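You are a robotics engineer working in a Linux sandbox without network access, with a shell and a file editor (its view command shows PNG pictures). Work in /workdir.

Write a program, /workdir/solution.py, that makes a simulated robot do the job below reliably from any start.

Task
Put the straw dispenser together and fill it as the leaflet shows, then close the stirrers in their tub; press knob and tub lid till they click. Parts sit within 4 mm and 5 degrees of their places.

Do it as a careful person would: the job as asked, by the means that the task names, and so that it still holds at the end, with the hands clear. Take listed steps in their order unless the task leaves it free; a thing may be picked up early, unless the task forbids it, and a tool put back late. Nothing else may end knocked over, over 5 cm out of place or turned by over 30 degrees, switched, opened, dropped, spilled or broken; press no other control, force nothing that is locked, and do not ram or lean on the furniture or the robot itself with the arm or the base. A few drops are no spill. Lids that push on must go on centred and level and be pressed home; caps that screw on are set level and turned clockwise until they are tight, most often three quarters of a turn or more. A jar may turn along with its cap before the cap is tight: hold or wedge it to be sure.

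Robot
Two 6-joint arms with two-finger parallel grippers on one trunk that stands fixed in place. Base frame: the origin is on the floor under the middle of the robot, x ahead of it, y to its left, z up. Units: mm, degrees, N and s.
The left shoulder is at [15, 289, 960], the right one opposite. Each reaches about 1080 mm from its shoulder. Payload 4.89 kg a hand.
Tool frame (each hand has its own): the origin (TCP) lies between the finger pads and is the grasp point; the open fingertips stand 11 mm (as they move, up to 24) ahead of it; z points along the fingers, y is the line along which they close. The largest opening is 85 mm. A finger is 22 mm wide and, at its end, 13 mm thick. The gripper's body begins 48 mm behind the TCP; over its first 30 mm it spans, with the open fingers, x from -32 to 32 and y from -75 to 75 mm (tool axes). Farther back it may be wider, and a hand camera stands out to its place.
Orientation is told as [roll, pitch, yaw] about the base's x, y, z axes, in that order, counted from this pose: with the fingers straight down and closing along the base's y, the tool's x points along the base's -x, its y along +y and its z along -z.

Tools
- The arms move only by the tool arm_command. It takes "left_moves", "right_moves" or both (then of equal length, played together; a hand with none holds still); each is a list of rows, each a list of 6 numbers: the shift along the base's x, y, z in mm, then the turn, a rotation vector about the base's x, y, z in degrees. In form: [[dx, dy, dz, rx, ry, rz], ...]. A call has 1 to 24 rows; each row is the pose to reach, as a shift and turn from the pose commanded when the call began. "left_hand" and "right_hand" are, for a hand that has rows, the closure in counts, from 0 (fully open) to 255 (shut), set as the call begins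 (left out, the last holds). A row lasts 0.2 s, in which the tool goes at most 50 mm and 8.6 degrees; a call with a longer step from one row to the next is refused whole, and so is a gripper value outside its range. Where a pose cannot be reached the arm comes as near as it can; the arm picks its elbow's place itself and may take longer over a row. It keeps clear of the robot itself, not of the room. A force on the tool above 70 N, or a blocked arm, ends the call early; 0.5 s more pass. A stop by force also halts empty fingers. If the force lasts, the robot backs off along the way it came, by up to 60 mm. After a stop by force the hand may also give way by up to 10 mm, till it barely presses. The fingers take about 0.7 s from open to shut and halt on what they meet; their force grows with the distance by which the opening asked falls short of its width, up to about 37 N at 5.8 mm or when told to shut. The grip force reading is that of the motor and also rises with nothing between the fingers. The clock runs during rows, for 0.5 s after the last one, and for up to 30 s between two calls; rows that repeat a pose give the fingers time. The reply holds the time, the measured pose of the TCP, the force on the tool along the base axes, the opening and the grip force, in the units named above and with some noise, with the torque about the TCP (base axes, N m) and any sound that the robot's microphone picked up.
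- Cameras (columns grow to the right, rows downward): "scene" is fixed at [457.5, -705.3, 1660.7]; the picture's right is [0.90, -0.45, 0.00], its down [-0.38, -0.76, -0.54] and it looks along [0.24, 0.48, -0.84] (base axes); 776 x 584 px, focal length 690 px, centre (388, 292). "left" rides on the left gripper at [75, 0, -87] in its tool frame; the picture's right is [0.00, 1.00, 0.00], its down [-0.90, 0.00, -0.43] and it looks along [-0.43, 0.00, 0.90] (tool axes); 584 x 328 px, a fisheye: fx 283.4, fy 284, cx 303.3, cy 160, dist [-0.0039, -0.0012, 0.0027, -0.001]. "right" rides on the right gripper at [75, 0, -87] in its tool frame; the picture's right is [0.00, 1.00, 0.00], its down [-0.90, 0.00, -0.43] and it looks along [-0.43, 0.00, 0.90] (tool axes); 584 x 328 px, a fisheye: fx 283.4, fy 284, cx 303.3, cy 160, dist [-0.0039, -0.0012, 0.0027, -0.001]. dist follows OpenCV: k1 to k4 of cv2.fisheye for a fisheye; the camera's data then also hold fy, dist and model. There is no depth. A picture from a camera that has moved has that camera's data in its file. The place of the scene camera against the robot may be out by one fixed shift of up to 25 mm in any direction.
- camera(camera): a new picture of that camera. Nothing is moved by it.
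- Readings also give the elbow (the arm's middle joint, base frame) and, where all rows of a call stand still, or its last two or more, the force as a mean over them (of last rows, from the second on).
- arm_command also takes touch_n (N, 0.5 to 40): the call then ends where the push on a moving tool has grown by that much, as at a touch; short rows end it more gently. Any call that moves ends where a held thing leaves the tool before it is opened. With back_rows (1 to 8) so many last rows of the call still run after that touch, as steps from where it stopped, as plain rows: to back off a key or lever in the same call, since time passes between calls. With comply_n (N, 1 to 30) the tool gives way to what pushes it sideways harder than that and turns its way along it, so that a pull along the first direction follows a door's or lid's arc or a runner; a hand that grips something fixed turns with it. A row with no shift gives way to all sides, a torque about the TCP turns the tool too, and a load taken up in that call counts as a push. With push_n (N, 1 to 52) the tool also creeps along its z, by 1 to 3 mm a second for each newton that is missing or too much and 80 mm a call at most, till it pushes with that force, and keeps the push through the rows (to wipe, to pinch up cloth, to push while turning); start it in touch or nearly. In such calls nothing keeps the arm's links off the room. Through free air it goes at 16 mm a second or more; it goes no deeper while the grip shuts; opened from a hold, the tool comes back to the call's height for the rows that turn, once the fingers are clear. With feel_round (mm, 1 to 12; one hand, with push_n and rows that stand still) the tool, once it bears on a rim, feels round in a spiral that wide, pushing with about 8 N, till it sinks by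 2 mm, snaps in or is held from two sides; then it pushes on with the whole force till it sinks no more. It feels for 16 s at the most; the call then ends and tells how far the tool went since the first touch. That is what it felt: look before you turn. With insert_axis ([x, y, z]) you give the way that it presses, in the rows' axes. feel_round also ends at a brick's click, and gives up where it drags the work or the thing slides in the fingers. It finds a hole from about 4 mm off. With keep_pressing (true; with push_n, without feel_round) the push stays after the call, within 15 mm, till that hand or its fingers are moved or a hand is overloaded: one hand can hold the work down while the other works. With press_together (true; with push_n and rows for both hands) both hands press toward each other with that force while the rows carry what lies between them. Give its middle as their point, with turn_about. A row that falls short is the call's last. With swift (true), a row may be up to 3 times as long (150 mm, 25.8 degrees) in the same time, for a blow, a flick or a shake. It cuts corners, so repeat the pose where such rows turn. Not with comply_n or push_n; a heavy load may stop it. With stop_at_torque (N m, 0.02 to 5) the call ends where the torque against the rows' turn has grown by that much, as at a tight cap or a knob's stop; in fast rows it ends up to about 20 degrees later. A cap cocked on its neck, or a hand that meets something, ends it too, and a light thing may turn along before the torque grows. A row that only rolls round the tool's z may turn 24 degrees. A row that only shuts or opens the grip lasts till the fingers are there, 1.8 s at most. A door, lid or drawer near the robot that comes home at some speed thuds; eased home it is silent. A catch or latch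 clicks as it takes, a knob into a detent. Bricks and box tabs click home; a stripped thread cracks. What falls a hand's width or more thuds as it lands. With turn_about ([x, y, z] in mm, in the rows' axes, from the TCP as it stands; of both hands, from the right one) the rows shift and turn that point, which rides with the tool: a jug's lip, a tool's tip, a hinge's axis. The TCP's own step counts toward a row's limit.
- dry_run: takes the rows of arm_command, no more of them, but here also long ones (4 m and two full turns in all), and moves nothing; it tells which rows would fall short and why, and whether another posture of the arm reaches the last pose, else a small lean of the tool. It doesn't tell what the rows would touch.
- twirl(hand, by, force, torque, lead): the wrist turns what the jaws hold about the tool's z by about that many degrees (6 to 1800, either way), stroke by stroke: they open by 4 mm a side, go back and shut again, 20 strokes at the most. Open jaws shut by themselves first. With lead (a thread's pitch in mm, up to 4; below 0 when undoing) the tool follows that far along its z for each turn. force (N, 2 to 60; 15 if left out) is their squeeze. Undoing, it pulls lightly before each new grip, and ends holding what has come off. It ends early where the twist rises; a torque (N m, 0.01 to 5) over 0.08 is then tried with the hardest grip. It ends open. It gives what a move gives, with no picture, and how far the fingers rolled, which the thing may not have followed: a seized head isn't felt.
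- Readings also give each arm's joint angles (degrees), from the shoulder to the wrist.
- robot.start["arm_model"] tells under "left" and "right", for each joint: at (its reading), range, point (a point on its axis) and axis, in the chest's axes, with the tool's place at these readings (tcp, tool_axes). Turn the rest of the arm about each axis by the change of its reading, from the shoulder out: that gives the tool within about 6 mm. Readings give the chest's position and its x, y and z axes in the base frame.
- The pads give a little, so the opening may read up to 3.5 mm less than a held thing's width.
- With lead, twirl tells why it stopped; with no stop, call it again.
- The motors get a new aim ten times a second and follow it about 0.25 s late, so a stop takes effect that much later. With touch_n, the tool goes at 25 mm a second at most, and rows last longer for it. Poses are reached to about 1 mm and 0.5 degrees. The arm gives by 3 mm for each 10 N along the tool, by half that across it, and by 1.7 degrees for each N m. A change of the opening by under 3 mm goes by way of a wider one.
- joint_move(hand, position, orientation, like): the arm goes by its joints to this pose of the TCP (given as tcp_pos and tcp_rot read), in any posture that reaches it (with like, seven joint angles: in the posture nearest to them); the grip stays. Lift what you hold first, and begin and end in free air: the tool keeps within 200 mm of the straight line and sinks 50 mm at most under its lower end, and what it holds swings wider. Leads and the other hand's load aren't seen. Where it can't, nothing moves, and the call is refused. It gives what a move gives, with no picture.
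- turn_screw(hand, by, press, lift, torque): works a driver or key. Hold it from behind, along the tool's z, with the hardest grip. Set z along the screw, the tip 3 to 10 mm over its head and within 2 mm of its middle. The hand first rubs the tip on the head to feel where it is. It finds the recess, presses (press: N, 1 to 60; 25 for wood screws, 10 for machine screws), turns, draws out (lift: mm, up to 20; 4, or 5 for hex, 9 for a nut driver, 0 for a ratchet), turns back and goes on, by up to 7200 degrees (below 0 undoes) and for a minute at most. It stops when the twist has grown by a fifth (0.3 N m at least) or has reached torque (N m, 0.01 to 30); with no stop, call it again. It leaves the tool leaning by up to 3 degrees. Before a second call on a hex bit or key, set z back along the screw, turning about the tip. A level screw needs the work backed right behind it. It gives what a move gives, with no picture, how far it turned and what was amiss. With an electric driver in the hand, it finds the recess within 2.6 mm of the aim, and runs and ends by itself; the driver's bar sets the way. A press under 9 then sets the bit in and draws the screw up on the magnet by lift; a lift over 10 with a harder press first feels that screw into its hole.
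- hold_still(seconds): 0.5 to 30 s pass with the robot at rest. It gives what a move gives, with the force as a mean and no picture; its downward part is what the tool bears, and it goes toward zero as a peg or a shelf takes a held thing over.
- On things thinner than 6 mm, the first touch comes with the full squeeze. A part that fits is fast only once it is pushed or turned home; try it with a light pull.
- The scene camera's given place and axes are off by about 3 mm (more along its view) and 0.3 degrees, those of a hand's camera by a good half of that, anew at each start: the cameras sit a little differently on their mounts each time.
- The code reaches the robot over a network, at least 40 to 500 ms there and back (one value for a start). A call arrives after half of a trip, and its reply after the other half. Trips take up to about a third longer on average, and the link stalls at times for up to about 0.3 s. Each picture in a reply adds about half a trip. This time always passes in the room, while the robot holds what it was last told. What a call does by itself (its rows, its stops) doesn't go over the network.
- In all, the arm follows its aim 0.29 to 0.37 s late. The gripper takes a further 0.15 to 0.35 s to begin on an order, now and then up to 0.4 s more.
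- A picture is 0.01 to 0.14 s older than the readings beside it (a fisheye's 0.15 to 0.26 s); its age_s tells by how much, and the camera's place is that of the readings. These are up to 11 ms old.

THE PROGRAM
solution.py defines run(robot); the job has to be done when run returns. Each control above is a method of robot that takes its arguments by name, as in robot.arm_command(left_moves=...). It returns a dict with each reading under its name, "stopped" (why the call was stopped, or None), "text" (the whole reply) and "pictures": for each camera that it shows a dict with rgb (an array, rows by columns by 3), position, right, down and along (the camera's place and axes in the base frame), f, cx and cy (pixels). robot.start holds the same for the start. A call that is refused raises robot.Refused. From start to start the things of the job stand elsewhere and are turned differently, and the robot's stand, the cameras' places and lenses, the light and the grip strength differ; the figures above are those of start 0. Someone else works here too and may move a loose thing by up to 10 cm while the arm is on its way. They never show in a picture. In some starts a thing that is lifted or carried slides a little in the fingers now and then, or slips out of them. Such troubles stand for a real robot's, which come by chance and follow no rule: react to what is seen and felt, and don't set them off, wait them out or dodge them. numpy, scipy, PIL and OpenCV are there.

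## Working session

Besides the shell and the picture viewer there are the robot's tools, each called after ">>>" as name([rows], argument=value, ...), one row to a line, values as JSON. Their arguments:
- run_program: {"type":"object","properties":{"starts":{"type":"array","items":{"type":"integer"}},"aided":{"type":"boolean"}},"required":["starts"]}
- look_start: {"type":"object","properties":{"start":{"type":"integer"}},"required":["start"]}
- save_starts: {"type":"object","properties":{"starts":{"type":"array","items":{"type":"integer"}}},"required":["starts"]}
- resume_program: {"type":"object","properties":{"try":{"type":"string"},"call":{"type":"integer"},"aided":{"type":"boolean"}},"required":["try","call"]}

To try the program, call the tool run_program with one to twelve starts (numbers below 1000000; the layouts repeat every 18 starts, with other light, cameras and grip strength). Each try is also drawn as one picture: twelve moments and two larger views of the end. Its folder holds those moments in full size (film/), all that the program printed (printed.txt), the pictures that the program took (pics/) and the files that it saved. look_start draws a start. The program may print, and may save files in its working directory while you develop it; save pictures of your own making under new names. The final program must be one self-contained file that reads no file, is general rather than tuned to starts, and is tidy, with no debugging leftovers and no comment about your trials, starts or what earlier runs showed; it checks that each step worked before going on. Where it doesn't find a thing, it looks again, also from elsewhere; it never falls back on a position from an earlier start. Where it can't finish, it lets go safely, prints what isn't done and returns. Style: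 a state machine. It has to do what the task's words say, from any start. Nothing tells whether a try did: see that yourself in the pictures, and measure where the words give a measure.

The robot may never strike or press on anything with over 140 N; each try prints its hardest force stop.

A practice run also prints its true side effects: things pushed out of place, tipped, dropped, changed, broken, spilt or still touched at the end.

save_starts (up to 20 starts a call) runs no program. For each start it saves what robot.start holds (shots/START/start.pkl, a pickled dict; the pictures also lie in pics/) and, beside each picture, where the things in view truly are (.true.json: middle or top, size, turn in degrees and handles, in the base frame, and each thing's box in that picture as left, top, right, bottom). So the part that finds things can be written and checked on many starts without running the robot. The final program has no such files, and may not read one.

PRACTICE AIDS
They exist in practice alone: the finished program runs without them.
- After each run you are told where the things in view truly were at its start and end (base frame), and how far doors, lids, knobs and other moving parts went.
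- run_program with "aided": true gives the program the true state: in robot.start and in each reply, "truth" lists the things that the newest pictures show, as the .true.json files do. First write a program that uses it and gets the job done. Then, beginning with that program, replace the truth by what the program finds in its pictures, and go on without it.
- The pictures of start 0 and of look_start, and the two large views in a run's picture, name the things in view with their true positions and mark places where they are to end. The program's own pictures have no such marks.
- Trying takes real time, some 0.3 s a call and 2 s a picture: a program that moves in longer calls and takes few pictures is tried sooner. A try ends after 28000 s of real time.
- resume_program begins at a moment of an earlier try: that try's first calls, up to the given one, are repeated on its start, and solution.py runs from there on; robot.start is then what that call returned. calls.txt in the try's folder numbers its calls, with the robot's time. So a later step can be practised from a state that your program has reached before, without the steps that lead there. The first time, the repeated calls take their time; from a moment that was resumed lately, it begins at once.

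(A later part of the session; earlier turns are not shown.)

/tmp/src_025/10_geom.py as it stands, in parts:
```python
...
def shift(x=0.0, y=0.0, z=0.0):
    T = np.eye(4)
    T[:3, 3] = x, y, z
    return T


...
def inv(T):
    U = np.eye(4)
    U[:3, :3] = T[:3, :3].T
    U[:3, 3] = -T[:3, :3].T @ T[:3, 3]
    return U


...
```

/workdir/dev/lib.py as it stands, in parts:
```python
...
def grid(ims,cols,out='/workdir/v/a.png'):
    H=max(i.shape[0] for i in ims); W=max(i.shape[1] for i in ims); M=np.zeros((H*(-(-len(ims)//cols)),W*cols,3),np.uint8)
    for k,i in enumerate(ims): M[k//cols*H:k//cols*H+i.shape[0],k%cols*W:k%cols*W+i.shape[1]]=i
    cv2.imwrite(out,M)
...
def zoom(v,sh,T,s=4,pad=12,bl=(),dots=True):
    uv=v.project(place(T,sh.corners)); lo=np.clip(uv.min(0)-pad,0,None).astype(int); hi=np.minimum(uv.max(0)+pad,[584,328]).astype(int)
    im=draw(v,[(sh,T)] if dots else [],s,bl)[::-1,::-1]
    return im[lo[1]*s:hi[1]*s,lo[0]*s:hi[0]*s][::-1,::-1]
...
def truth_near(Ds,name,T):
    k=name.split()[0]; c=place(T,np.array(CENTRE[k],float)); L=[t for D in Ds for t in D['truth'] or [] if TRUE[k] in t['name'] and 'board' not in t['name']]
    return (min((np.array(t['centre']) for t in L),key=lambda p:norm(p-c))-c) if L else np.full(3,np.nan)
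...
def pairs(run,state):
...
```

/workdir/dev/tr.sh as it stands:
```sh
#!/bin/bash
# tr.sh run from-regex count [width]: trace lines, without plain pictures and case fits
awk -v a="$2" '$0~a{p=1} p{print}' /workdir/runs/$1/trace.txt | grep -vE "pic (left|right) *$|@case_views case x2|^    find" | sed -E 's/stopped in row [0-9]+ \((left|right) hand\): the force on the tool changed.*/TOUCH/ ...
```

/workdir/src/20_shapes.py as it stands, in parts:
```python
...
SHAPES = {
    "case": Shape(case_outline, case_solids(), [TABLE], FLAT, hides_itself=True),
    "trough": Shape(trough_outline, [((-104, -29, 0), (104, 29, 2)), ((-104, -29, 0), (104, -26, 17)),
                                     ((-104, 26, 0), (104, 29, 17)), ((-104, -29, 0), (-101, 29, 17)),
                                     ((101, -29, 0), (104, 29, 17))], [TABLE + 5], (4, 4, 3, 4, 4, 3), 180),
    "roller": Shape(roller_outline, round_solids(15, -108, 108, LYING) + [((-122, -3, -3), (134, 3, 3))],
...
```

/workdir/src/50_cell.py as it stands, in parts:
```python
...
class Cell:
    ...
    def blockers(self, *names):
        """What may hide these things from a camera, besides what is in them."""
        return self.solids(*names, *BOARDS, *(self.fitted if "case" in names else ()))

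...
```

>>> run_program(starts=[53,54,55,56,57,58,59,60,63,68], aided=true)

```text
start 53: the program ran to its end; ended at 867 s after 337 calls; force stops 0; side effects: none; picture: runs/026_start53/film.png
truly, at the start (base frame, mm): dispenser case middle [775.0, -48.0, 802.0], turned 178.0 degrees; jumbo straw middle [787.0, -378.0, 767.0], turned 176.0 degrees; jumbo straw middle [756.0, -375.0, 767.0], turned 176.0 degrees; jumbo straw middle [725.0, -373.0, 767.0], turned 176.0 degrees; jumbo straw middle [694.0, -371.0, 767.0], turned 176.0 degrees; straw trough middle [967.0, -391.0, 755.0], turned 24.0 degrees; grooved roller middle [830.0, -381.0, 766.0], turned -4.0 degrees; dispenser window middle [790.0, 255.0, 790.0], turned -90.0 degrees; dispenser cover middle [946.0, 288.0, 769.0], turned 86.0 degrees; slim stirrer tub middle [708.0, 369.0, 807.0], turned -14.0 degrees; stirrer bundle middle [680.0, 255.0, 805.0], turned -90.0 degrees; roller knob middle [648.0, -367.0, 765.0], turned -4.0 degrees; slim tub lid middle [628.0, 166.0, 754.0], turned 1.0 degrees; tub parts board middle [775.0, 255.0, 755.0], turned -90.0 degrees; straw parts board middle [779.0, -377.0, 753.0], turned -94.0 degrees; scrap tray middle [835.0, 510.0, 755.0], turned -90.0 degrees
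truly, at the end (base frame, mm): dispenser case middle [776.0, -60.0, 802.0], turned -94.0 degrees; jumbo straw middle [762.0, -102.0, 801.0], turned 176.0 degrees; jumbo straw middle [776.0, -102.0, 794.0], turned -4.0 degrees; jumbo straw middle [795.0, -104.0, 805.0], turned 176.0 degrees; jumbo straw middle [787.0, -101.0, 800.0], turned -4.0 degrees; straw trough middle [743.0, -101.0, 756.0], turned 86.0 degrees; grooved roller middle [773.0, -108.0, 784.0], turned 176.0 degrees; dispenser window middle [756.0, -101.0, 822.0], turned -94.0 degrees; dispenser cover middle [787.0, -105.0, 877.0], turned 86.0 degrees; slim stirrer tub middle [800.0, 70.0, 807.0], turned -49.0 degrees; stirrer bundle middle [800.0, 68.0, 809.0], turned -90.0 degrees; roller knob middle [764.0, -234.0, 785.0], turned -4.0 degrees; slim tub lid middle [800.0, 70.0, 865.0], turned -33.0 degrees; straw parts board middle [779.0, -377.0, 753.0], turned -94.0 degrees
The dispenser is put together and filled, and the stirrer tub is closed.

start 54: the program ran to its end; ended at 959 s after 390 calls; force stops 0; side effects: none; picture: runs/026_start54/film.png
truly, at the start (base frame, mm): dispenser case middle [757.0, -228.0, 802.0], turned 3.0 degrees; jumbo straw middle [775.0, -484.0, 767.0], turned -176.0 degrees; jumbo straw middle [744.0, -486.0, 767.0], turned -176.0 degrees; jumbo straw middle [713.0, -488.0, 767.0], turned -176.0 degrees; jumbo straw middle [682.0, -491.0, 767.0], turned -176.0 degrees; straw trough middle [963.0, -456.0, 754.0], turned 172.0 degrees; grooved roller middle [817.0, -480.0, 766.0], turned 4.0 degrees; dispenser window middle [778.0, 131.0, 790.0], turned -89.0 degrees; dispenser cover middle [928.0, 129.0, 771.0], turned -172.0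 degrees; slim stirrer tub middle [665.0, 190.0, 807.0], turned 92.0 degrees; stirrer bundle middle [668.0, 128.0, 805.0], turned -89.0 degrees; roller knob middle [636.0, -494.0, 765.0], turned 4.0 degrees; slim tub lid middle [631.0, 13.0, 754.0], turned -67.0 degrees; straw parts board middle [766.0, -484.0, 753.0], turned -86.0 degrees; tub parts board middle [763.0, 130.0, 755.0], turned -89.0 degrees
truly, at the end (base frame, mm): dispenser case middle [765.0, -175.0, 802.0], turned -136.0 degrees; jumbo straw middle [727.0, -197.0, 801.0], turned 134.0 degrees; jumbo straw middle [733.0, -203.0, 794.0], turned 134.0 degrees; jumbo straw middle [751.0, -219.0, 805.0], turned 134.0 degrees; jumbo straw middle [746.0, -212.0, 800.0], turned -46.0 degrees; straw trough middle [713.0, -183.0, 756.0], turned 44.0 degrees; grooved roller middle [731.0, -209.0, 784.0], turned -46.0 degrees; dispenser window middle [722.0, -193.0, 822.0], turned -136.0 degrees; dispenser cover middle [744.0, -216.0, 877.0], turned -136.0 degrees; slim stirrer tub middle [868.0, -92.0, 807.0], turned 76.0 degrees; stirrer bundle middle [868.0, -94.0, 809.0], turned -102.0 degrees; roller knob middle [640.0, -298.0, 785.0], turned -46.0 degrees; slim tub lid middle [868.0, -92.0, 865.0], turned -82.0 degrees; straw parts board middle [767.0, -484.0, 753.0], turned -86.0 degrees; fresh cartridge middle [840.0, 618.0, 825.0], turned -90.0 degrees
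case, choose: the case has moved
The dispenser is put together and filled, and the stirrer tub is closed.

start 55: the program ran to its end; ended at 909 s after 358 calls; force stops 0; side effects: none; picture: runs/026_start55/film.png
truly, at the start (base frame, mm): dispenser case middle [808.0, -19.0, 802.0], turned 40.0 degrees; jumbo straw middle [823.0, -350.0, 767.0], turned 178.0 degrees; jumbo straw middle [792.0, -349.0, 767.0], turned 178.0 degrees; jumbo straw middle [761.0, -348.0, 767.0], turned 178.0 degrees; jumbo straw middle [730.0, -347.0, 767.0], turned 178.0 degrees; straw trough middle [987.0, -362.0, 755.0], turned 75.0 degrees; grooved roller middle [865.0, -351.0, 766.0], turned -2.0 degrees; dispenser window middle [839.0, 320.0, 790.0], turned -83.0 degrees; dispenser cover middle [928.0, 330.0, 771.0], turned -83.0 degrees; slim stirrer tub middle [740.0, 412.0, 807.0], turned 20.0 degrees; stirrer bundle middle [729.0, 307.0, 805.0], turned -83.0 degrees; roller knob middle [683.0, -346.0, 765.0], turned -2.0 degrees; slim tub lid middle [702.0, 190.0, 754.0], turned -178.0 degrees; straw parts board middle [814.0, -349.0, 753.0], turned -92.0 degrees
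truly, at the end (base frame, mm): dispenser case middle [759.0, -16.0, 802.0], turned -92.0 degrees; jumbo straw middle [748.0, -59.0, 802.0], turned -2.0 degrees; jumbo straw middle [771.0, -60.0, 800.0], turned -2.0 degrees; straw trough middle [728.0, -58.0, 756.0], turned 88.0 degrees; grooved roller middle [758.0, -64.0, 784.0], turned 178.0 degrees; dispenser window middle [741.0, -58.0, 822.0], turned -92.0 degrees; dispenser cover middle [774.0, -58.0, 877.0], turned -92.0 degrees; slim stirrer tub middle [776.0, 115.0, 807.0], turned -12.0 degrees; stirrer bundle middle [777.0, 114.0, 809.0], turned -79.0 degrees; roller knob middle [754.0, -191.0, 785.0], turned -2.0 degrees; slim tub lid middle [776.0, 115.0, 865.0], turned -180.0 degrees
The dispenser is put together and filled, and the stirrer tub is closed.

start 56: the program ran to its end; ended at 1107 s after 409 calls; force stops 0; side effects: none; picture: runs/026_start56/film.png
truly, at the start (base frame, mm): dispenser case middle [808.0, -69.0, 802.0], turned 150.0 degrees; jumbo straw middle [841.0, -391.0, 767.0], turned 180.0 degrees; jumbo straw middle [810.0, -391.0, 767.0], turned 180.0 degrees; jumbo straw middle [779.0, -390.0, 767.0], turned 180.0 degrees; jumbo straw middle [748.0, -390.0, 767.0], turned 180.0 degrees; straw trough middle [1033.0, -376.0, 754.0], turned -171.0 degrees; grooved roller middle [884.0, -391.0, 766.0], turned 0.0 degrees; dispenser window middle [844.0, 262.0, 790.0], turned -87.0 degrees; dispenser cover middle [934.0, 266.0, 771.0], turned -87.0 degrees; slim stirrer tub middle [787.0, 241.0, 807.0], turned 0.0 degrees; stirrer bundle middle [734.0, 257.0, 805.0], turned -87.0 degrees; roller knob middle [702.0, -390.0, 765.0], turned 0.0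 degrees; slim tub lid middle [661.0, 219.0, 752.0], turned -164.0 degrees; straw parts board middle [833.0, -391.0, 753.0], turned -90.0 degrees; tub parts board middle [829.0, 261.0, 755.0], turned -87.0 degrees
truly, at the end (base frame, mm): dispenser case middle [742.0, -65.0, 802.0], turned -100.0 degrees; jumbo straw middle [724.0, -105.0, 801.0], turned -10.0 degrees; jumbo straw middle [738.0, -107.0, 795.0], turned 170.0 degrees; straw trough middle [705.0, -104.0, 756.0], turned -100.0 degrees; grooved roller middle [734.0, -112.0, 784.0], turned 170.0 degrees; dispenser window middle [718.0, -105.0, 822.0], turned -100.0 degrees; dispenser cover middle [750.0, -109.0, 877.0], turned -100.0 degrees; slim stirrer tub middle [778.0, 63.0, 807.0], turned -10.0 degrees; stirrer bundle middle [777.0, 62.0, 809.0], turned -94.0 degrees; roller knob middle [712.0, -237.0, 785.0], turned -10.0 degrees; slim tub lid middle [778.0, 63.0, 865.0], turned -143.0 degrees
trough, pick: the fingers met something on the way down
window, thread: it caught on the way in
window, thread: it caught on the way in
The dispenser is put together and filled, and the stirrer tub is closed.

start 57: the program ran to its end; ended at 753 s after 336 calls; force stops 0; side effects: none; picture: runs/026_start57/film.png
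truly, at the start (base frame, mm): dispenser case middle [770.0, -112.0, 802.0], turned 158.0 degrees; jumbo straw middle [784.0, -395.0, 767.0], turned -180.0 degrees; jumbo straw middle [753.0, -395.0, 767.0], turned -180.0 degrees; jumbo straw middle [722.0, -395.0, 767.0], turned -180.0 degrees; jumbo straw middle [691.0, -395.0, 767.0], turned -180.0 degrees; straw trough middle [897.0, -395.0, 756.0], turned -90.0 degrees; grooved roller middle [826.0, -395.0, 766.0], turned 0.0 degrees; dispenser window middle [796.0, 242.0, 790.0], turned -88.0 degrees; dispenser cover middle [982.0, 257.0, 769.0], turned -21.0 degrees; slim stirrer tub middle [713.0, 328.0, 807.0], turned -54.0 degrees; stirrer bundle middle [686.0, 239.0, 805.0], turned -88.0 degrees; roller knob middle [644.0, -395.0, 765.0], turned 0.0 degrees; slim tub lid middle [629.0, 309.0, 754.0], turned -163.0 degrees; tub parts board middle [781.0, 242.0, 755.0], turned -88.0 degrees; straw parts board middle [775.0, -395.0, 753.0], turned -90.0 degrees; scrap tray middle [835.0, 510.0, 755.0], turned -90.0 degrees
truly, at the end (base frame, mm): dispenser case middle [749.0, -76.0, 802.0], turned -80.0 degrees; jumbo straw middle [747.0, -122.0, 801.0], turned -170.0 degrees; jumbo straw middle [779.0, -116.0, 805.0], turned -170.0 degrees; jumbo straw middle [771.0, -116.0, 800.0], turned 10.0 degrees; straw trough middle [728.0, -125.0, 756.0], turned -80.0 degrees; grooved roller middle [759.0, -124.0, 784.0], turned 10.0 degrees; dispenser window middle [741.0, -123.0, 822.0], turned -80.0 degrees; dispenser cover middle [773.0, -116.0, 877.0], turned -80.0 degrees; slim stirrer tub middle [740.0, 54.0, 807.0], turned -74.0 degrees; roller knob middle [782.0, -248.0, 785.0], turned 10.0 degrees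; slim tub lid middle [740.0, 54.0, 865.0], turned 177.0 degrees; straw parts board middle [775.0, -395.0, 753.0], turned -90.0 degrees
The dispenser is put together and filled, and the stirrer tub is closed.

start 58: the program ran to its end; ended at 1094 s after 430 calls; force stops 0; side effects: none; picture: runs/026_start58/film.png
truly, at the start (base frame, mm): dispenser case middle [620.0, -68.0, 802.0], turned -173.0 degrees; jumbo straw middle [638.0, -456.0, 767.0], turned 179.0 degrees; jumbo straw middle [607.0, -456.0, 767.0], turned 179.0 degrees; jumbo straw middle [576.0, -455.0, 767.0], turned 179.0 degrees; jumbo straw middle [545.0, -454.0, 767.0], turned 179.0 degrees; straw trough middle [825.0, -519.0, 754.0], turned -160.0 degrees; grooved roller middle [681.0, -457.0, 766.0], turned -1.0 degrees; dispenser window middle [640.0, 205.0, 790.0], turned -90.0 degrees; dispenser cover middle [787.0, 230.0, 771.0], turned 128.0 degrees; slim stirrer tub middle [470.0, 311.0, 807.0], turned -160.0 degrees; stirrer bundle middle [530.0, 205.0, 805.0], turned -90.0 degrees; roller knob middle [499.0, -453.0, 765.0], turned -1.0 degrees; slim tub lid middle [462.0, 137.0, 753.0], turned 111.0 degrees; straw parts board middle [630.0, -456.0, 753.0], turned -91.0 degrees; tub parts board middle [625.0, 205.0, 755.0], turned -90.0 degrees
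truly, at the end (base frame, mm): dispenser case middle [620.0, -68.0, 802.0], turned -173.0 degrees; straw trough middle [575.0, -44.0, 756.0], turned 7.0 degrees; dispenser cover middle [581.0, -88.0, 877.0], turned -173.0 degrees; slim stirrer tub middle [752.0, -66.0, 807.0], turned 176.0 degrees; roller knob middle [447.0, -91.0, 785.0], turned -83.0 degrees; slim tub lid middle [752.0, -66.0, 865.0], turned 119.0 degrees; straw parts board middle [630.0, -456.0, 753.0], turned -91.0 degrees; fresh cartridge middle [690.0, 668.0, 825.0], turned -90.0 degrees; scrap tray middle [685.0, 460.0, 755.0], turned -90.0 degrees; filter hood middle [690.0, 705.0, 839.0], turned -90.0 degrees; fresh cartridge middle [690.0, 742.0, 825.0], turned -90.0 degrees; water filter middle [685.0, 684.0, 828.0], turned -90.0 degrees; tub parts board middle [625.0, 205.0, 755.0], turned -90.0 degrees
trough, insert: it caught 26.1 mm short of its seat
trough, align: it has slid too far in the fingers
trough, insert: it caught 91.7 mm short of its seat
trough, align: it has slid too far in the fingers
trough, insert: it caught 22.1 mm short of its seat
cover, carry: the left arm was stopped: stopped in row 11 (left hand): the held thing left the tool; the commanded pose is now the measured one
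The dispenser is put together and filled, and the stirrer tub is closed.

start 59: the program ran to its end; ended at 673 s after 295 calls; force stops 0; side effects: none; picture: runs/026_start59/film.png
truly, at the start (base frame, mm): dispenser case middle [715.0, -124.0, 802.0], turned -164.0 degrees; jumbo straw middle [717.0, -437.0, 767.0], turned 177.0 degrees; jumbo straw middle [686.0, -435.0, 767.0], turned 177.0 degrees; jumbo straw middle [655.0, -433.0, 767.0], turned 177.0 degrees; jumbo straw middle [624.0, -432.0, 767.0], turned 177.0 degrees; straw trough middle [927.0, -408.0, 754.0], turned 170.0 degrees; grooved roller middle [759.0, -439.0, 766.0], turned -3.0 degrees; dispenser window middle [741.0, 200.0, 790.0], turned -89.0 degrees; dispenser cover middle [905.0, 236.0, 768.0], turned -90.0 degrees; slim stirrer tub middle [605.0, 322.0, 807.0], turned -53.0 degrees; stirrer bundle middle [631.0, 198.0, 805.0], turned -89.0 degrees; roller knob middle [577.0, -429.0, 765.0], turned -3.0 degrees; slim tub lid middle [557.0, 56.0, 750.0], turned -57.0 degrees; tub parts board middle [726.0, 200.0, 755.0], turned -89.0 degrees; straw parts board middle [708.0, -436.0, 753.0], turned -93.0 degrees
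truly, at the end (base frame, mm): dispenser case middle [738.0, -118.0, 802.0], turned -165.0 degrees; jumbo straw middle [717.0, -437.0, 767.0], turned 177.0 degrees; jumbo straw middle [686.0, -435.0, 767.0], turned 177.0 degrees; jumbo straw middle [655.0, -433.0, 767.0], turned 177.0 degrees; jumbo straw middle [624.0, -432.0, 767.0], turned 177.0 degrees; straw trough middle [687.0, -101.0, 756.0], turned -165.0 degrees; grooved roller middle [692.0, -131.0, 784.0], turned -75.0 degrees; dispenser window middle [741.0, 200.0, 790.0], turned -89.0 degrees; dispenser cover middle [905.0, 236.0, 768.0], turned -90.0 degrees; slim stirrer tub middle [605.0, 322.0, 807.0], turned -53.0 degrees; stirrer bundle middle [631.0, 198.0, 805.0], turned -89.0 degrees; roller knob middle [589.0, -351.0, 760.0], turned 72.0 degrees; slim tub lid middle [557.0, 56.0, 750.0], turned -57.0 degrees; straw parts board middle [708.0, -436.0, 753.0], turned -93.0 degrees; fresh cartridge middle [790.0, 668.0, 825.0], turned -90.0 degrees; scrap tray middle [785.0, 460.0, 755.0], turned -90.0 degrees
knob, pick: it is not where it was
knob, insert: it caught 12.3 mm short of its seat
knob, insert: it caught 12.6 mm short of its seat
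knob, insert: it caught 12.9 mm short of its seat
knob, insert: it caught 13.0 mm short of its seat
knob, insert: it caught 12.4 mm short of its seat
knob, insert: it caught 12.8 mm short of its seat
knob, insert: it caught 12.5 mm short of its seat
knob, insert: it caught 13.0 mm short of its seat
knob, insert: it caught 12.8 mm short of its seat
knob, insert: it caught 12.4 mm short of its seat
knob, insert: it caught 12.7 mm short of its seat
knob, insert: it caught 13.3 mm short of its seat
knob, insert: it caught 13.1 mm short of its seat
knob, insert: it caught 14.0 mm short of its seat
knob, insert: it caught 13.5 mm short of its seat
Not done: knob, window, straw 1, straw 2, straw 3, straw 4, cover, tub, bundle, lid

start 60: the program ran to its end; ended at 885 s after 361 calls; force stops 0; side effects: none; picture: runs/026_start60/film.png
truly, at the start (base frame, mm): dispenser case middle [769.0, -20.0, 802.0], turned -92.0 degrees; jumbo straw middle [774.0, -353.0, 767.0], turned -179.0 degrees; jumbo straw middle [743.0, -354.0, 767.0], turned -179.0 degrees; jumbo straw middle [712.0, -354.0, 767.0], turned -179.0 degrees; jumbo straw middle [681.0, -355.0, 767.0], turned -179.0 degrees; straw trough middle [940.0, -403.0, 755.0], turned 62.0 degrees; grooved roller middle [817.0, -352.0, 766.0], turned 1.0 degrees; dispenser window middle [795.0, 306.0, 790.0], turned -89.0 degrees; dispenser cover middle [964.0, 306.0, 770.0], turned 171.0 degrees; slim stirrer tub middle [653.0, 429.0, 807.0], turned 38.0 degrees; stirrer bundle middle [685.0, 304.0, 805.0], turned -89.0 degrees; roller knob middle [635.0, -356.0, 765.0], turned 1.0 degrees; slim tub lid middle [631.0, 185.0, 752.0], turned -20.0 degrees; tub parts board middle [780.0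, 306.0, 755.0], turned -89.0 degrees; straw parts board middle [766.0, -353.0, 753.0], turned -89.0 degrees
truly, at the end (base frame, mm): dispenser case middle [769.0, -20.0, 802.0], turned -92.0 degrees; jumbo straw middle [758.0, -64.0, 802.0], turned 0.0 degrees; jumbo straw middle [790.0, -65.0, 805.0], turned 178.0 degrees; jumbo straw middle [782.0, -64.0, 800.0], turned -2.0 degrees; jumbo straw middle [771.0, -63.0, 795.0], turned -2.0 degrees; straw trough middle [738.0, -61.0, 756.0], turned 88.0 degrees; grooved roller middle [768.0, -69.0, 784.0], turned 178.0 degrees; dispenser window middle [752.0, -62.0, 822.0], turned -92.0 degrees; dispenser cover middle [785.0, -63.0, 877.0], turned 88.0 degrees; slim stirrer tub middle [787.0, 109.0, 807.0], turned 6.0 degrees; stirrer bundle middle [788.0, 106.0, 809.0], turned -89.0 degrees; roller knob middle [765.0, -195.0, 785.0], turned -2.0 degrees; slim tub lid middle [787.0, 109.0, 865.0], turned 9.0 degrees; straw parts board middle [766.0, -353.0, 753.0], turned -89.0 degrees
bundle, carry: the left arm was stopped: stopped in row 14 (left hand): the held thing left the tool; the commanded pose is now the measured one
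The dispenser is put together and filled, and the stirrer tub is closed.

start 63: the program ran to its end; ended at 740 s after 322 calls; force stops 0; side effects: none; picture: runs/026_start63/film.png
truly, at the start (base frame, mm): dispenser case middle [758.0, 26.0, 802.0], turned -89.0 degrees; jumbo straw middle [784.0, -295.0, 767.0], turned -180.0 degrees; jumbo straw middle [753.0, -295.0, 767.0], turned -180.0 degrees; jumbo straw middle [722.0, -295.0, 767.0], turned -180.0 degrees; jumbo straw middle [691.0, -295.0, 767.0], turned -180.0 degrees; straw trough middle [979.0, -284.0, 754.0], turned 39.0 degrees; grooved roller middle [826.0, -295.0, 766.0], turned 0.0 degrees; dispenser window middle [790.0, 346.0, 790.0], turned -90.0 degrees; dispenser cover middle [952.0, 406.0, 770.0], turned -173.0 degrees; slim stirrer tub middle [707.0, 275.0, 807.0], turned 31.0 degrees; stirrer bundle middle [680.0, 346.0, 805.0], turned -90.0 degrees; roller knob middle [644.0, -295.0, 765.0], turned 0.0 degrees; slim tub lid middle [617.0, 330.0, 754.0], turned -110.0 degrees; straw parts board middle [775.0, -295.0, 753.0], turned -90.0 degrees; tub parts board middle [775.0, 346.0, 755.0], turned -90.0 degrees
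truly, at the end (base frame, mm): dispenser case middle [758.0, 26.0, 802.0], turned -89.0 degrees; jumbo straw middle [749.0, -19.0, 801.0], turned -179.0 degrees; jumbo straw middle [762.0, -18.0, 795.0], turned 1.0 degrees; jumbo straw middle [772.0, -17.0, 800.0], turned 1.0 degrees; straw trough middle [729.0, -18.0, 756.0], turned 91.0 degrees; grooved roller middle [759.0, -22.0, 784.0], turned -179.0 degrees; dispenser window middle [742.0, -18.0, 822.0], turned -89.0 degrees; dispenser cover middle [774.0, -16.0, 877.0], turned 91.0 degrees; slim stirrer tub middle [769.0, 157.0, 807.0], turned 32.0 degrees; stirrer bundle middle [769.0, 155.0, 809.0], turned -114.0 degrees; roller knob middle [762.0, -149.0, 785.0], turned 1.0 degrees; slim tub lid middle [769.0, 157.0, 865.0], turned -81.0 degrees
The dispenser is put together and filled, and the stirrer tub is closed.

start 68: the program ran to its end; ended at 895 s after 346 calls; force stops 0; side effects: none; picture: runs/026_start68/film.png
truly, at the start (base frame, mm): dispenser case middle [717.0, 7.0, 802.0], turned 156.0 degrees; jumbo straw middle [725.0, -323.0, 767.0], turned -179.0 degrees; jumbo straw middle [694.0, -324.0, 767.0], turned -179.0 degrees; jumbo straw middle [663.0, -324.0, 767.0], turned -179.0 degrees; jumbo straw middle [632.0, -325.0, 767.0], turned -179.0 degrees; straw trough middle [839.0, -260.0, 756.0], turned -94.0 degrees; grooved roller middle [767.0, -322.0, 766.0], turned 1.0 degrees; dispenser window middle [740.0, 305.0, 790.0], turned -90.0 degrees; dispenser cover middle [893.0, 377.0, 771.0], turned 180.0 degrees; slim stirrer tub middle [666.0, 406.0, 807.0], turned -117.0 degrees; stirrer bundle middle [630.0, 305.0, 805.0], turned -90.0 degrees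; roller knob middle [585.0, -326.0, 765.0], turned 1.0 degrees; slim tub lid middle [559.0, 250.0, 753.0], turned 46.0 degrees; tub parts board middle [725.0, 305.0, 755.0], turned -90.0 degrees; straw parts board middle [716.0, -323.0, 753.0], turned -89.0 degrees
truly, at the end (base frame, mm): dispenser case middle [598.0, -9.0, 802.0], turned -89.0 degrees; jumbo straw middle [588.0, -52.0, 801.0], turned 0.0 degrees; jumbo straw middle [621.0, -52.0, 805.0], turned -179.0 degrees; jumbo straw middle [613.0, -50.0, 800.0], turned 1.0 degrees; straw trough middle [569.0, -51.0, 756.0], turned -89.0 degrees; grooved roller middle [600.0, -58.0, 784.0], turned -179.0 degrees; dispenser window middle [582.0, -52.0, 822.0], turned -89.0 degrees; dispenser cover middle [614.0, -53.0, 877.0], turned 91.0 degrees; slim stirrer tub middle [610.0, 122.0, 807.0], turned -146.0 degrees; stirrer bundle middle [611.0, 121.0, 809.0], turned -113.0 degrees; roller knob middle [602.0, -184.0, 785.0], turned 1.0 degrees; slim tub lid middle [610.0, 122.0, 865.0], turned 17.0 degrees; straw parts board middle [717.0, -323.0, 753.0], turned -89.0 degrees; tub parts board middle [725.0, 305.0, 755.0], turned -90.0 degrees; scrap tray middle [785.0, 560.0, 755.0], turned -90.0 degrees
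The dispenser is put together and filled, and the stirrer tub is closed.
```

```bash
cd /workdir; dev/tr.sh 026_start59 '^== choose knob' 62 150 | grep -v "@case_views" | cut -c1-150; grep -n "find knob" runs/026_start59/trace.txt | cut -c1-160
```

```text
== choose knob n91 t230
 plan right 47 [7.1 0 19.4|0.0 -12.0 180.0] 0
== locate knob n91 t230
 94 pic right T-lying [-0.5 -1.5 1.7] yaw 91 tilt 90
 locate knob x2 d[-0.4 -0.9 1.0|0.0 0.0 0.3] share 0.91
 plan right 43 [7.1 0 19.4|0.0 -12.0 180.0] 0
== pick knob n96 t244
 97 t250 r16 [179.4 267.8 87.4|0.1 -11.8 -109.7] F[-0.9 -1. -0.8] M[-3 1 0] o44.0 g0.1
 98 pic right T-lying [-73.7 9.3 -4.2] yaw 157 tilt 180
 pick knob x1 d[1.2 2.1 -0.1|0 0 0.5] share 0.08
!! TROUBLE it is not where it was
== recover knob n98 t250
 100 pic right T-lying [-73.7 9.3 -4.2] yaw 157 tilt 180
== arrange knob n126 t293
 plan right 204 [18.9 0 13.3|0.0 -50.0 180.0] 0
== locate knob n126 t293
 128 pic right T-lying [ 0.4 0.8 -0.5] yaw 33 tilt 180
 locate knob x2 d[0.7 0.6 -0.3|0 0 0.1] share 0.72
 plan right 201 [18.9 0 13.3|0.0 -50.0 180.0] 0
== pick knob n130 t329
 131 t336 r13 [100.6 196.2 73.0|-0.2 40.3 164.8] F[-0.4 -0.7 0.1] M[ 1 -1 -3] o43.9 g0.1
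 132 pic right T-lying [-0.4 0.1 -0.1] yaw 28 tilt 180
 pick knob x1 d[0.2 0.5 0.2|0.0 0.0 0.0] share 0.77
 pick knob x3 d[-0.5 0.3 0.1|0.0 0.2 0.2] share 0.71
 133 t337 r3 [100.7 196.2 73.0|-0.2 40.2 165.3] F[-0. 0. 0.3] M[3 0 4] o43.9 g0.0
 134 t338 r3 [100.4 197.7 73.3|-0.2 40.2 165.3] F[ 0. -0.3 -0.1] M[ 0 0 -2] o43.9 g0.1
 135 t342 r12T [128.2 189.8 38.5|-0.2 40.2 165.3] F[0.4 0.3 0.7] M[ 4 -4 1] o43.9 g0.0
 136 t344 r3 [129.0 190.6 38.4|-0.2 40.2 165.3] F[-0.4 -0.1 0. ] M[ 2 -6 -2] o29.8 g35.6
 137 t346 r7 [141.4 186.7 55.0|142.7 -89.7 -157.2] F[-1.3 -0.3 0.3] M[-2 -3 2] o29.8 g36.2
== carry knob n137 t346
 138 t352 r24 [155.2 0.7 116.7|-0.3 -0.1 0.2] F[ 0. -1.3 0.7] M[-5 1 1] o29.8 g35.8
 139 t353 r5 [155.6 1.9 45.8|-0.3 -0.2 0.2] F[ 0.5 -0.5 -0.2] M[ 0 0 -1] o29.8 g35.9
== align knob n139 t353
 140 pic right T-inhand [-0.3 -0.3 0.2] yaw 269 tilt 90
 141 t359 l18 [116.7 -127.9 131.5|0.4 -45.9 73.3] F[-0.5 0. -0.9] M[ 1 1 -2] o85.0 g0.2
 142 pic left T-inhand [-0.1 0.6 0.2] yaw 269 tilt 90
 track knob x2 d[0.3 0.6 -1.4|-0.5 0.1 -0.9] share 0.78
 track knob x2 d[0.1 0.5 -1.2|-0.5 1.2 -0.8] share 0.78
 143 t362 r3 [156.5 1.3 45.4|-0.1 -0.1 -0.1] F[-0.5 -0.6 0.3] M[-1 -1 -3] o29.8 g35.9
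 144 t363 r3 [155.8 0.3 45.5|-0.1 -0.1 -0.1] F[-0.6 0.4 -0. ] M[-1 -2 -5] o29.8 g36.0
 slid [1.3 -0.4 0.7|0.3 -0.1 1.0] obs [115.8 -127.7 131.5|0.4 -45.9 73.4]
== insert knob n144 t363
 145 t365 r8T [144.4 0.3 45.7|-0.1 -0.1 -0.1] F[-0.3 0.6 -0. ] M[-4 -2 -1] o29.8 g36.0 TOUCH
!! TROUBLE it caught 12.3 mm short of its seat
== recover knob n145 t365
 146 t366 r4 [156.4 0.3 46.7|-0.1 -0.1 -0.1] F[ 0.4 0.3 -0. ] M[-2 0 3] o29.8 g35.7
== carry knob n146 t366
 147 pic right T-inhand [-0.4 0.1 1.3] yaw 271 tilt 90
 track knob x2 d[-0.1 0.3 0.2|-0.4 0.3 -0.6] share 0.69
 track knob x2 d[-0.2 0.2 0.4|-0.4 1.5 -0.6] share 0.63
 149 t370 r3 [156.7 0.1 47.6|-0.1 -0.2 0] F[-0.1 -0.8 0.2] M[ 0 -1 1] o29.8 g35.3
 150 t371 r3 [156.7 0.1 46.4|-0.1 -0.2 0] F[-0.4 0.2 0.1] M[-1 3 2] o29.8 g35.9
 slid [-0.1 -0.2 -0.1|0.2 -0.3 0.7] obs [119.1 -127.2 131.5|0.4 -45.9 73.7]
== insert knob n150 t371
 151 t373 r8T [144.6 0.0 46.4|-0.1 -0.2 0] F[ 0.5 -0.1 -1.4] M[0 1 1] o29.8 g36.1 TOUCH
!! TROUBLE it caught 12.6 mm short of its seat
== recover knob n151 t373
 152 t374 r4 [156.9 0.7 47.1|-0.1 -0.2 0] F[-0. -0.1 0. ] M[ 2 -2 1] o29.8 g35.6
== carry knob n152 t374
 153 pic right T-inhand [-0.6 -1. 0.9] yaw 271 tilt 90
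 track knob x2 d[0.3 -0.2 0.3|-0.4 0.0 -0.6] share 0.83
 track knob x2 d[0.3 -0.2 0.3|-0.4 -0.1 -0.6] share 0.82
17:    find knob [578.4 -429.6 763.3|0.0 -0.1 -93.5]0.80
145:    find knob [577.4 -429.1 764.9|-0.0 0.0 -93.2]0.93
171:    find knob [627.4 -425.4 754.1|0.1 4.8 -178.0]0.37 [579.2 -429.0 760.1|-0.0 1.0 88.8]0.05
172:    find knob [591.8 -356.4 759.6|60.6 -89.5 31.1]0.76 [627.0 -438.5 753.7|-0.0 4.6 -179.5]0.36
185:    find knob [626.8 -398.7 754.2|0.0 0.2 -0.4]0.28
273:    find knob [626.6 -410.1 754.0|-0.0 0.0 179.0]0.32
377:    find knob [628.0 -384.7 754.5|0.1 1.1 -174.3]0.32
476:    find knob [624.7 -430.6 754.4|-0.0 0.1 -172.6]0.28
```

```bash
cd /workdir; dev/tr.sh 026_start58 '^== locate trough' 64 140 | grep -v "@case_views" | grep -v "^== [cr][ae][rc]" | cut -c1-140
```

```text
== locate trough n35 t101
 37 pic right T-lying [-0.1 -1.7 7.7] yaw -180 tilt 3
 locate trough x2 d[0.4 -1.0 0.3|-0.5 -0.2 0.1] share 0.98
 plan right 28 [30.0 -27.5 30.4|0.0 0 180.0] 0
== pick trough n39 t113
 40 t119 r15 [-159.4 453.6 84.8|3.0 2.9 -167.0] F[0.3 0.1 0.6] M[-4 0 -2] o24.5 g0.2
 41 pic right T-lying [-0.4 -0.8 7.4] yaw -180 tilt 3
 pick trough x1 d[0.8 -0.1 0.3|0.7 -0.3 0] share 0.96
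 pick trough x3 d[0.2 0.0 0.2|1.1 -0.1 0] share 0.94
 42 t121 r3 [-159.0 451.9 84.6|1.9 3.1 -167.1] F[-0.8 0.4 -0. ] M[1 0 1] o24.5 g0.1
 43 t124 r12T [-156.7 451.3 39.5|1.9 3.1 -167.1] F[-0.4 0.6 0.8] M[5 2 0] o24.5 g0.0
 44 t126 r3 [-156.7 451.3 39.5|1.9 3.1 -167.1] F[-0.1 0. -0.4] M[4 0 1] o2.9 g20.0
 45 t129 r7 [-189.1 470.8 41.6|-1.9 -3.1 12.9] F[ 0.2 1.2 -0.6] M[ 2 -4 -3] o2.9 g20.1
 46 t135 r24 [0.2 -28.8 138.4|5.0 -0.1 -0.2] F[-0.7 0.4 -0.9] M[-1 -1 0] o2.9 g20.5
== align trough n46 t135
 47 pic right T-inhand [-0.2 0.4 4.6] yaw 0 tilt 5
 48 t140 l14 [80.9 -222.0 257.6|0.1 -46.0 112.6] F[-0.4 0.3 -0.3] M[ 2 -1 -3] o85.3 g0.2
 49 pic left T-inhand [0.7 0.1 4.6] yaw 0 tilt 5
 track trough x2 d[0.8 0.8 -2.5|0.3 -2.3 -1.0] share 0.63
 track trough x2 d[7.4 -1.6 -1.8|-0.9 -1.7 0.5] share 0.77
 50 t146 r3 [-0.2 -27.9 138.5|5.0 0.0 -0.3] F[ 0.1 0.5 -0.1] M[-1 -2 4] o2.9 g20.4
 slid [6.7 0.9 0.5|-0.9 1.7 -0.5] obs [81.1 -222.0 257.7|0.1 -46.0 112.7]
== insert trough n50 t146
 51 t151 r24T [-0.1 -28.1 36.7|5.0 0.1 -0.4] F[ 1.5 -0.1 1.5] M[-5 2 -8] o3.1 g19.5 TOUCH
!! TROUBLE it caught 26.1 mm short of its seat
 52 t155 r15 [0.1 -28.3 138.7|5.0 0.0 -0.3] F[ 0.6 0.9 -1.3] M[-5 -3 2] o3.0 g19.9
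 53 pic right T-inhand [-6. 1.7 18.3] yaw 1 tilt 21
 track trough x2 d[0.6 -0.1 0.2|-0.1 0.1 -0.3] share 0.31
 track trough x2 d[-11.4 0.2 12.5|-0.6 20.2 -0.4] share 0.85
!! TROUBLE it has slid too far in the fingers
 55 t163 l12 [27.8 -563.2 320.6|0 0.0 112.8] F[ 0.1 -0.3 0. ] M[ 1 -2 -4] o85.3 g0.0
 56 t169 r24 [-190.1 470.0 76.6|-2.8 -3.0 12.8] F[-0.7 0.7 -1.3] M[-3 0 0] o3.0 g20.2
 57 t171 r4 [-189.9 469.6 42.0|-2.8 -3.0 12.8] F[ 0. 0.2 -0.1] M[-3 -4 -3] o3.0 g20.0
 58 t174 r10T [-190.0 470.1 7.1|-2.8 -3.0 12.8] F[0.1 0.7 0.5] M[-1 -4 -2] o3.0 g20.2 TOUCH
 59 t175 r2 [-190.7 469.3 7.2|-2.7 -3.0 12.7] F[ 0.6 -0.2 -0.3] M[ 2 -4 0] o3.0 g20.2
 60 t177 r3 [-190.6 469.5 7.3|-2.7 -3.0 12.2] F[ 0.8 -0.3 0.3] M[-5 1 -1] o24.2 g0.1
 61 t179 r7 [-177.5 446.9 80.5|1.4 21.4 -167.0] F[-0.7 0.5 0.4] M[-4 2 1] o24.2 g0.1
== choose trough n61 t179
 plan right 28 [30.0 -27.5 30.4|0.0 0 180.0] 0
== locate trough n61 t179
 63 pic right T-lying [1.4 0.4 8.3] yaw -0 tilt 3
 locate trough x2 d[1.1 -0.3 0|0.3 0.1 -0.4] share 0.93
 plan right 29 [30.0 -27.5 30.4|0.0 0 180.0] 0
== pick trough n65 t187
 66 t192 r15 [-158.7 452.6 84.9|2.8 2.8 -167.4] F[ 0. 0.1 -0.6] M[-1 2 5] o24.1 g0.1
 67 pic right T-lying [0.3 0.7 8.4] yaw 0 tilt 3
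 pick trough x1 d[0.7 -0.3 0.2|0.8 -0.5 -0.2] share 0.94
 pick trough x3 d[0.2 -0.1 0.2|1.4 -0.1 -0.1] share 0.90
 68 t194 r3 [-157.6 450.8 84.7|1.2 3.2 -167.5] F[0.9 0.5 0. ] M[ 3 -1 -2] o24.1 g0.0
 69 t198 r12T [-154.8 450.8 39.5|1.2 3.2 -167.5] F[-0.2 0.2 0.4] M[-2 -1 0] o24.1 g0.1
 70 t200 r3 [-154.8 450.8 39.5|1.2 3.2 -167.5] F[ 0. -0.5 -0.4] M[ 4 1 -2] o2.8 g20.2
 71 t202 r7 [-188.5 471.3 41.5|-1.3 -3.3 12.5] F[ 0.1 -0.5 0.5] M[-4 1 0] o2.8 g20.2
 72 t208 r24 [1.9 -28.6 137.2|4.8 0 0] F[-0.2 -0.1 0.4] M[-3 -2 -1] o2.8 g20.4
== align trough n72 t208
 73 pic right T-inhand [-0.1 -0. 7.8] yaw -0 tilt 5
 74 t213 l12 [83.7 -221.2 255.9|-0.2 -45.9 113.1] F[-0.3 0.9 0.7] M[-1 3 -2] o85.3 g0.1
 75 pic left T-inhand [-0.2 -0.2 7.7] yaw -0 tilt 4
 track trough x2 d[0.2 1.2 -0.5|-0.5 -0.4 -1.6] share 0.73
 track trough x2 d[0.1 -1.2 0.2|-1.3 0.2 0.0] share 0.86
```

```bash
cd /workdir; dev/tr.sh 026_start56 '^== locate trough' 18 140 | cut -c1-140; dev/tr.sh 026_start56 '^== align window' 48 140 | grep -v "^== [cr][ae][rc]" | cut -c1-120
```

```text
== locate trough n57 t173
 59 pic right T-lying [-1.3 -2.3 7.9] yaw -180 tilt 3
 locate trough x2 d[-0.8 0.3 -4.3|-3.2 -2.0 -0.3] share 0.91
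 plan right 78 [-35.1 -27.5 31.2|0.0 -15.0 0.0] 0
== pick trough n61 t185
 62 t190 r15 [246.4 304.8 81.0|-4.4 -13.0 110.1] F[-0.3 0.2 -0.6] M[-5 -1 0] o24.0 g0.0
 63 pic right T-lying [-0.1 -3.3 12. ] yaw -180 tilt 3
 pick trough x1 d[0.6 -0.9 1.2|-0.1 1.2 0.1] share 0.75
 pick trough x3 d[0.3 -0.3 0.4|-1.2 0.6 0.0] share 0.74
 64 t193 r3 [244.8 304.9 80.9|-5.6 -12.9 110.4] F[-0.2 0.5 0.6] M[ 0 0 -2] o24.0 g0.2
 65 t197 r12T [245.1 315.0 39.2|-5.5 -12.9 110.4] F[0. 0. 2.4] M[-2 3 1] o24.0 g0.0
!! TROUBLE the fingers met something on the way down
== recover trough n65 t197
 66 t198 r3 [245.0 314.9 39.2|-5.5 -12.9 110.3] F[0.1 0.6 3.1] M[0 5 2] o24.0 g0.0
 67 t201 r8 [245.0 303.8 79.6|-5.5 -12.9 110.4] F[ 0.4 -0.7 0.2] M[ 0 -1 2] o24.0 g0.1
== survey trough n67 t201
 69 pic right T-lying [-0.1 -3.3 12. ] yaw -180 tilt 3
== arrange trough n95 t259
== align window n185 t530
 186 pic left T-inhand [-0.3 -0.3 42.5] yaw 0 tilt 0
 187 t537 r23 [111.4 -97.1 259.1|0 -46.1 144.8] F[ 0.5 -0.1 -1.3] M[ 1 2 -2] o85.2 g0.0
 188 pic right T-inhand [-0.1 -0.3 42.4] yaw 0 tilt 0
 track window x2 d[-0.7 0.9 -0.5|0.0 0.0 0] share 0.87
 track window x2 d[-1.3 1.1 -0.6|0.0 0.1 0.1] share 0.88
 189 t543 l3 [0.1 -15.9 132.3|-0.1 -0.4 0.1] F[ 0.2 -0.1 -0.3] M[-1 3 -3] o5.7 g37.6
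 190 t545 l3 [0.3 -16.6 132.2|0.3 -0.1 0.1] F[-0.6 -0. -0.1] M[3 0 0] o5.7 g38.3
 slid [0.7 0.9 0.5|0 0.0 0.0] obs [112.0 -97.6 259.1|0 -46.1 144.9]
== thread window n190 t545
 191 t548 l8 [-5.1 -18.5 128.7|0.0 3.4 0.1] F[-0.5 1. -1. ] M[ 2 1 -1] o6.2 g38.6
 192 t553 l21T [4.0 -17.7 128.2|0.0 3.4 0.2] F[-0.3 0.2 -0.3] M[-1 2 2] o6.2 g37.6
 193 t555 l3 [-2.1 -18.6 128.6|-0.1 3.7 0] F[-0.8 -0.1 -0.5] M[3 0 2] o6.2 g38.2
 194 t558 l13T [-0.7 -17.9 118.5|0.1 1.3 0.1] F[ 0.3 1.1 -0.8] M[2 7 0] o6.2 g38.6 TOUCH
!! TROUBLE it caught on the way in
 195 t560 l4 [-5.7 -18.1 131.9|0.1 0.7 0.1] F[-0.4 -0.4 -0.9] M[ 0 0 -3] o6.2 g38.2
 196 pic left T-inhand [ 1.7 -0.9 37.1] yaw 0 tilt 5
 track window x2 d[-0.4 -0.4 0.8|0 -0.3 0.4] share 0.36
 track window x2 d[-2.8 -0.4 -4.7|0.1 4.2 0.2] share 0.93
 198 t565 l3 [-2.6 -18.2 131.8|0.1 0.8 -0.1] F[ 0.8 0.2 -0.4] M[-2 3 2] o6.2 g38.1
 199 t567 l3 [-0.4 -17.1 131.8|0 0.2 -0.1] F[ 0.2 0.6 -0.3] M[1 3 2] o6.2 g38.5
 200 t569 l3 [0.4 -17.6 133.4|0 0.2 -0.1] F[ 0.9 0.2 -0.2] M[-2 1 -1] o6.2 g38.4
 slid [-3.4 -0.6 3.3|-0.1 4.2 -0.2] obs [111.9 -97.3 259.1|0 -46.1 144.9]
== thread window n200 t569
 201 t572 l8 [-2.8 -16.2 129.2|-0.1 3.3 -0.1] F[-0.4 0. -0.4] M[-4 2 -2] o6.2 g38.5
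 202 t575 l21T [0.4 -18.4 128.3|-0.1 3.5 -0.1] F[ 0.1 0.4 -0.2] M[1 9 0] o6.2 g37.9 TOUCH
 203 t577 l2 [1.3 -18.4 128.0|-0.1 3.4 -0.1] F[-0.7 -0.9 -1. ] M[-1 3 -1] o6.2 g38.3
 204 t579 l13T [1.4 -18.9 125.2|-0.1 2.6 -0.1] F[-0.9 0.1 -1. ] M[-3 7 1] o6.2 g38.1 TOUCH
!! TROUBLE it caught on the way in
 205 t581 l3 [0.2 -19.2 131.6|-0.1 1.9 -0.1] F[-0.1 -0.4 -1. ] M[1 1 0] o6.2 g38.5
 206 pic left T-inhand [-0.1 -0.9 42.4] yaw 0 tilt 2
 track window x2 d[-0.3 -0.2 -0.5|0.0 0.0 -0.2] share 0.88
 track window x2 d[-0.2 -0.2 -0.5|0.0 0 -0.2] share 0.87
 208 t586 l3 [-2.9 -18.2 131.6|0.1 2.2 0.1] F[-0.2 0.3 -0.2] M[2 3 1] o6.2 g37.9
 209 t588 l3 [-0.7 -17.2 132.9|0 0.6 0.1] F[ 0. -0.8 -0.5] M[-3 0 2] o6.2 g37.6
 210 t590 l3 [-1.5 -16.3 132.0|-0.1 0.7 0.1] F[-0.4 0.9 -1.2] M[ 1 2 -4] o6.2 g38.8
 slid [0.3 -0.1 0.4|0.0 0.0 0.2] obs [111.9 -97.6 259.1|0 -46.1 144.9]
== thread window n210 t590
 211 t592 l8 [-3.2 -16.2 127.5|-0.1 3.4 0.1] F[ 0.3 0.6 -1.5] M[ 0 4 -3] o6.2 g38.0
 212 t597 l21T [1.1 -16.2 127.3|-0.1 3.5 0.1] F[-1. -0.3 -0.9] M[ 1 9 -1] o6.2 g38.6 TOUCH
 213 t598 l2 [0.8 -16.9 127.0|-0.1 3.4 0.1] F[ 0.1 0.3 -0.8] M[3 2 2] o6.2 g38.0
 214 t602 l13T [-0.6 -16.9 114.2|0 0.6 0] F[-0.5 0.4 -0.5] M[ 1 -1 -3] o6.2 g37.8 TOUCH
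== insert window n214 t602
 215 t606 l18T [0.4 -17.5 39.0|-0.1 0.0 0.1] F[-0. -1.1 0.9] M[-4 3 3] o6.2 g38.2 TOUCH
```

```bash
cd /workdir; dev/tr.sh 026_start58 '^ *76 ' 44 140 | grep -E "track|TROUBLE|T-inhand|slid|TOUCH|check" | cut -c1-120; cat dev/t4.py; cat > dev/q.py <<'EOF'
exec(open('/workdir/dev/lib.py').read())
run='026_start58'; ims=[]
for a,cell,views,D,E in pairs(run,'align'):
    if D['name']!='trough' or a not in(47,73): continue
    T=D['tool']@inv(D['grasp']); e=truth_near([D,E],'trough',T); U=shift(*e)@T
    for v in views: ims.append(zoom(v,SHAPES['trough'],U,3,14,cell.blockers()))
print([i.shape for i in ims]); grid([cv2.resize(i,None,fx=.7,fy=.7) for i in ims],2)
EOF
python3 dev/q.py
```

```text
 slid [0.2 0.5 -0.7|-1.3 -0.2 0] obs [84.2 -221.4 255.9|-0.2 -45.9 113.2]
 79 t224 r24T [2.8 -27.5 101.9|4.7 -0.4 -0.4] F[-0.1 -0.8 -0.9] M[ 0 -2 -4] o2.8 g20.1 TOUCH
!! TROUBLE it caught 91.7 mm short of its seat
 81 pic right T-inhand [ 1.2 0.9 -0.2] yaw -2 tilt 17
 track trough x2 d[-0.6 0.5 0.7|0.0 0.6 -0.5] share 0.30
 track trough x2 d[12.3 0.2 -4.8|0.1 -15.7 -0.2] share 0.85
!! TROUBLE it has slid too far in the fingers
 86 t243 r10T [-189.0 471.0 6.7|-2.8 -2.7 12.5] F[-0.1 -0.4 0.5] M[ 2 1 -3] o2.8 g20.6 TOUCH
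 103 pic right T-inhand [2.6 0.3 5.4] yaw 179 tilt 9
exec(open('/workdir/dev/lib.py').read())
for run in RUNS(*sys.argv[1:]):
    for n,cell,V,D,E in pairs(run,'align'):
        name=D['name']; sh=shape_of(name); G=D['tool']@inv(D['grasp']); bl=cell.blockers()
        near=refine(sh,G,V,GRIP_PLAY,bl,pivot=D['grasp']); far=refine(sh,G,V,GRIP_LEEWAY,bl,pivot=D['grasp'],start=scatter(sh,G,V,GRIP_LEEWAY,bl,D['grasp']))
        d=np.abs(place(near.pose,sh.corners)-place(far.pose,sh.corners)).max(); e=[truth_near([D,E],name,f.pose)@cell.poses['case'][:3,:3] for f in (near,far)]
        print(name.split()[0],run[-2:],n,f'd{d:.1f}',*[f'| {x.round(1)} {f.share:.2f}' for x,f in zip(e,(near,far))])
[(921, 540, 3), (252, 606, 3), (921, 552, 3), (252, 606, 3)]
```

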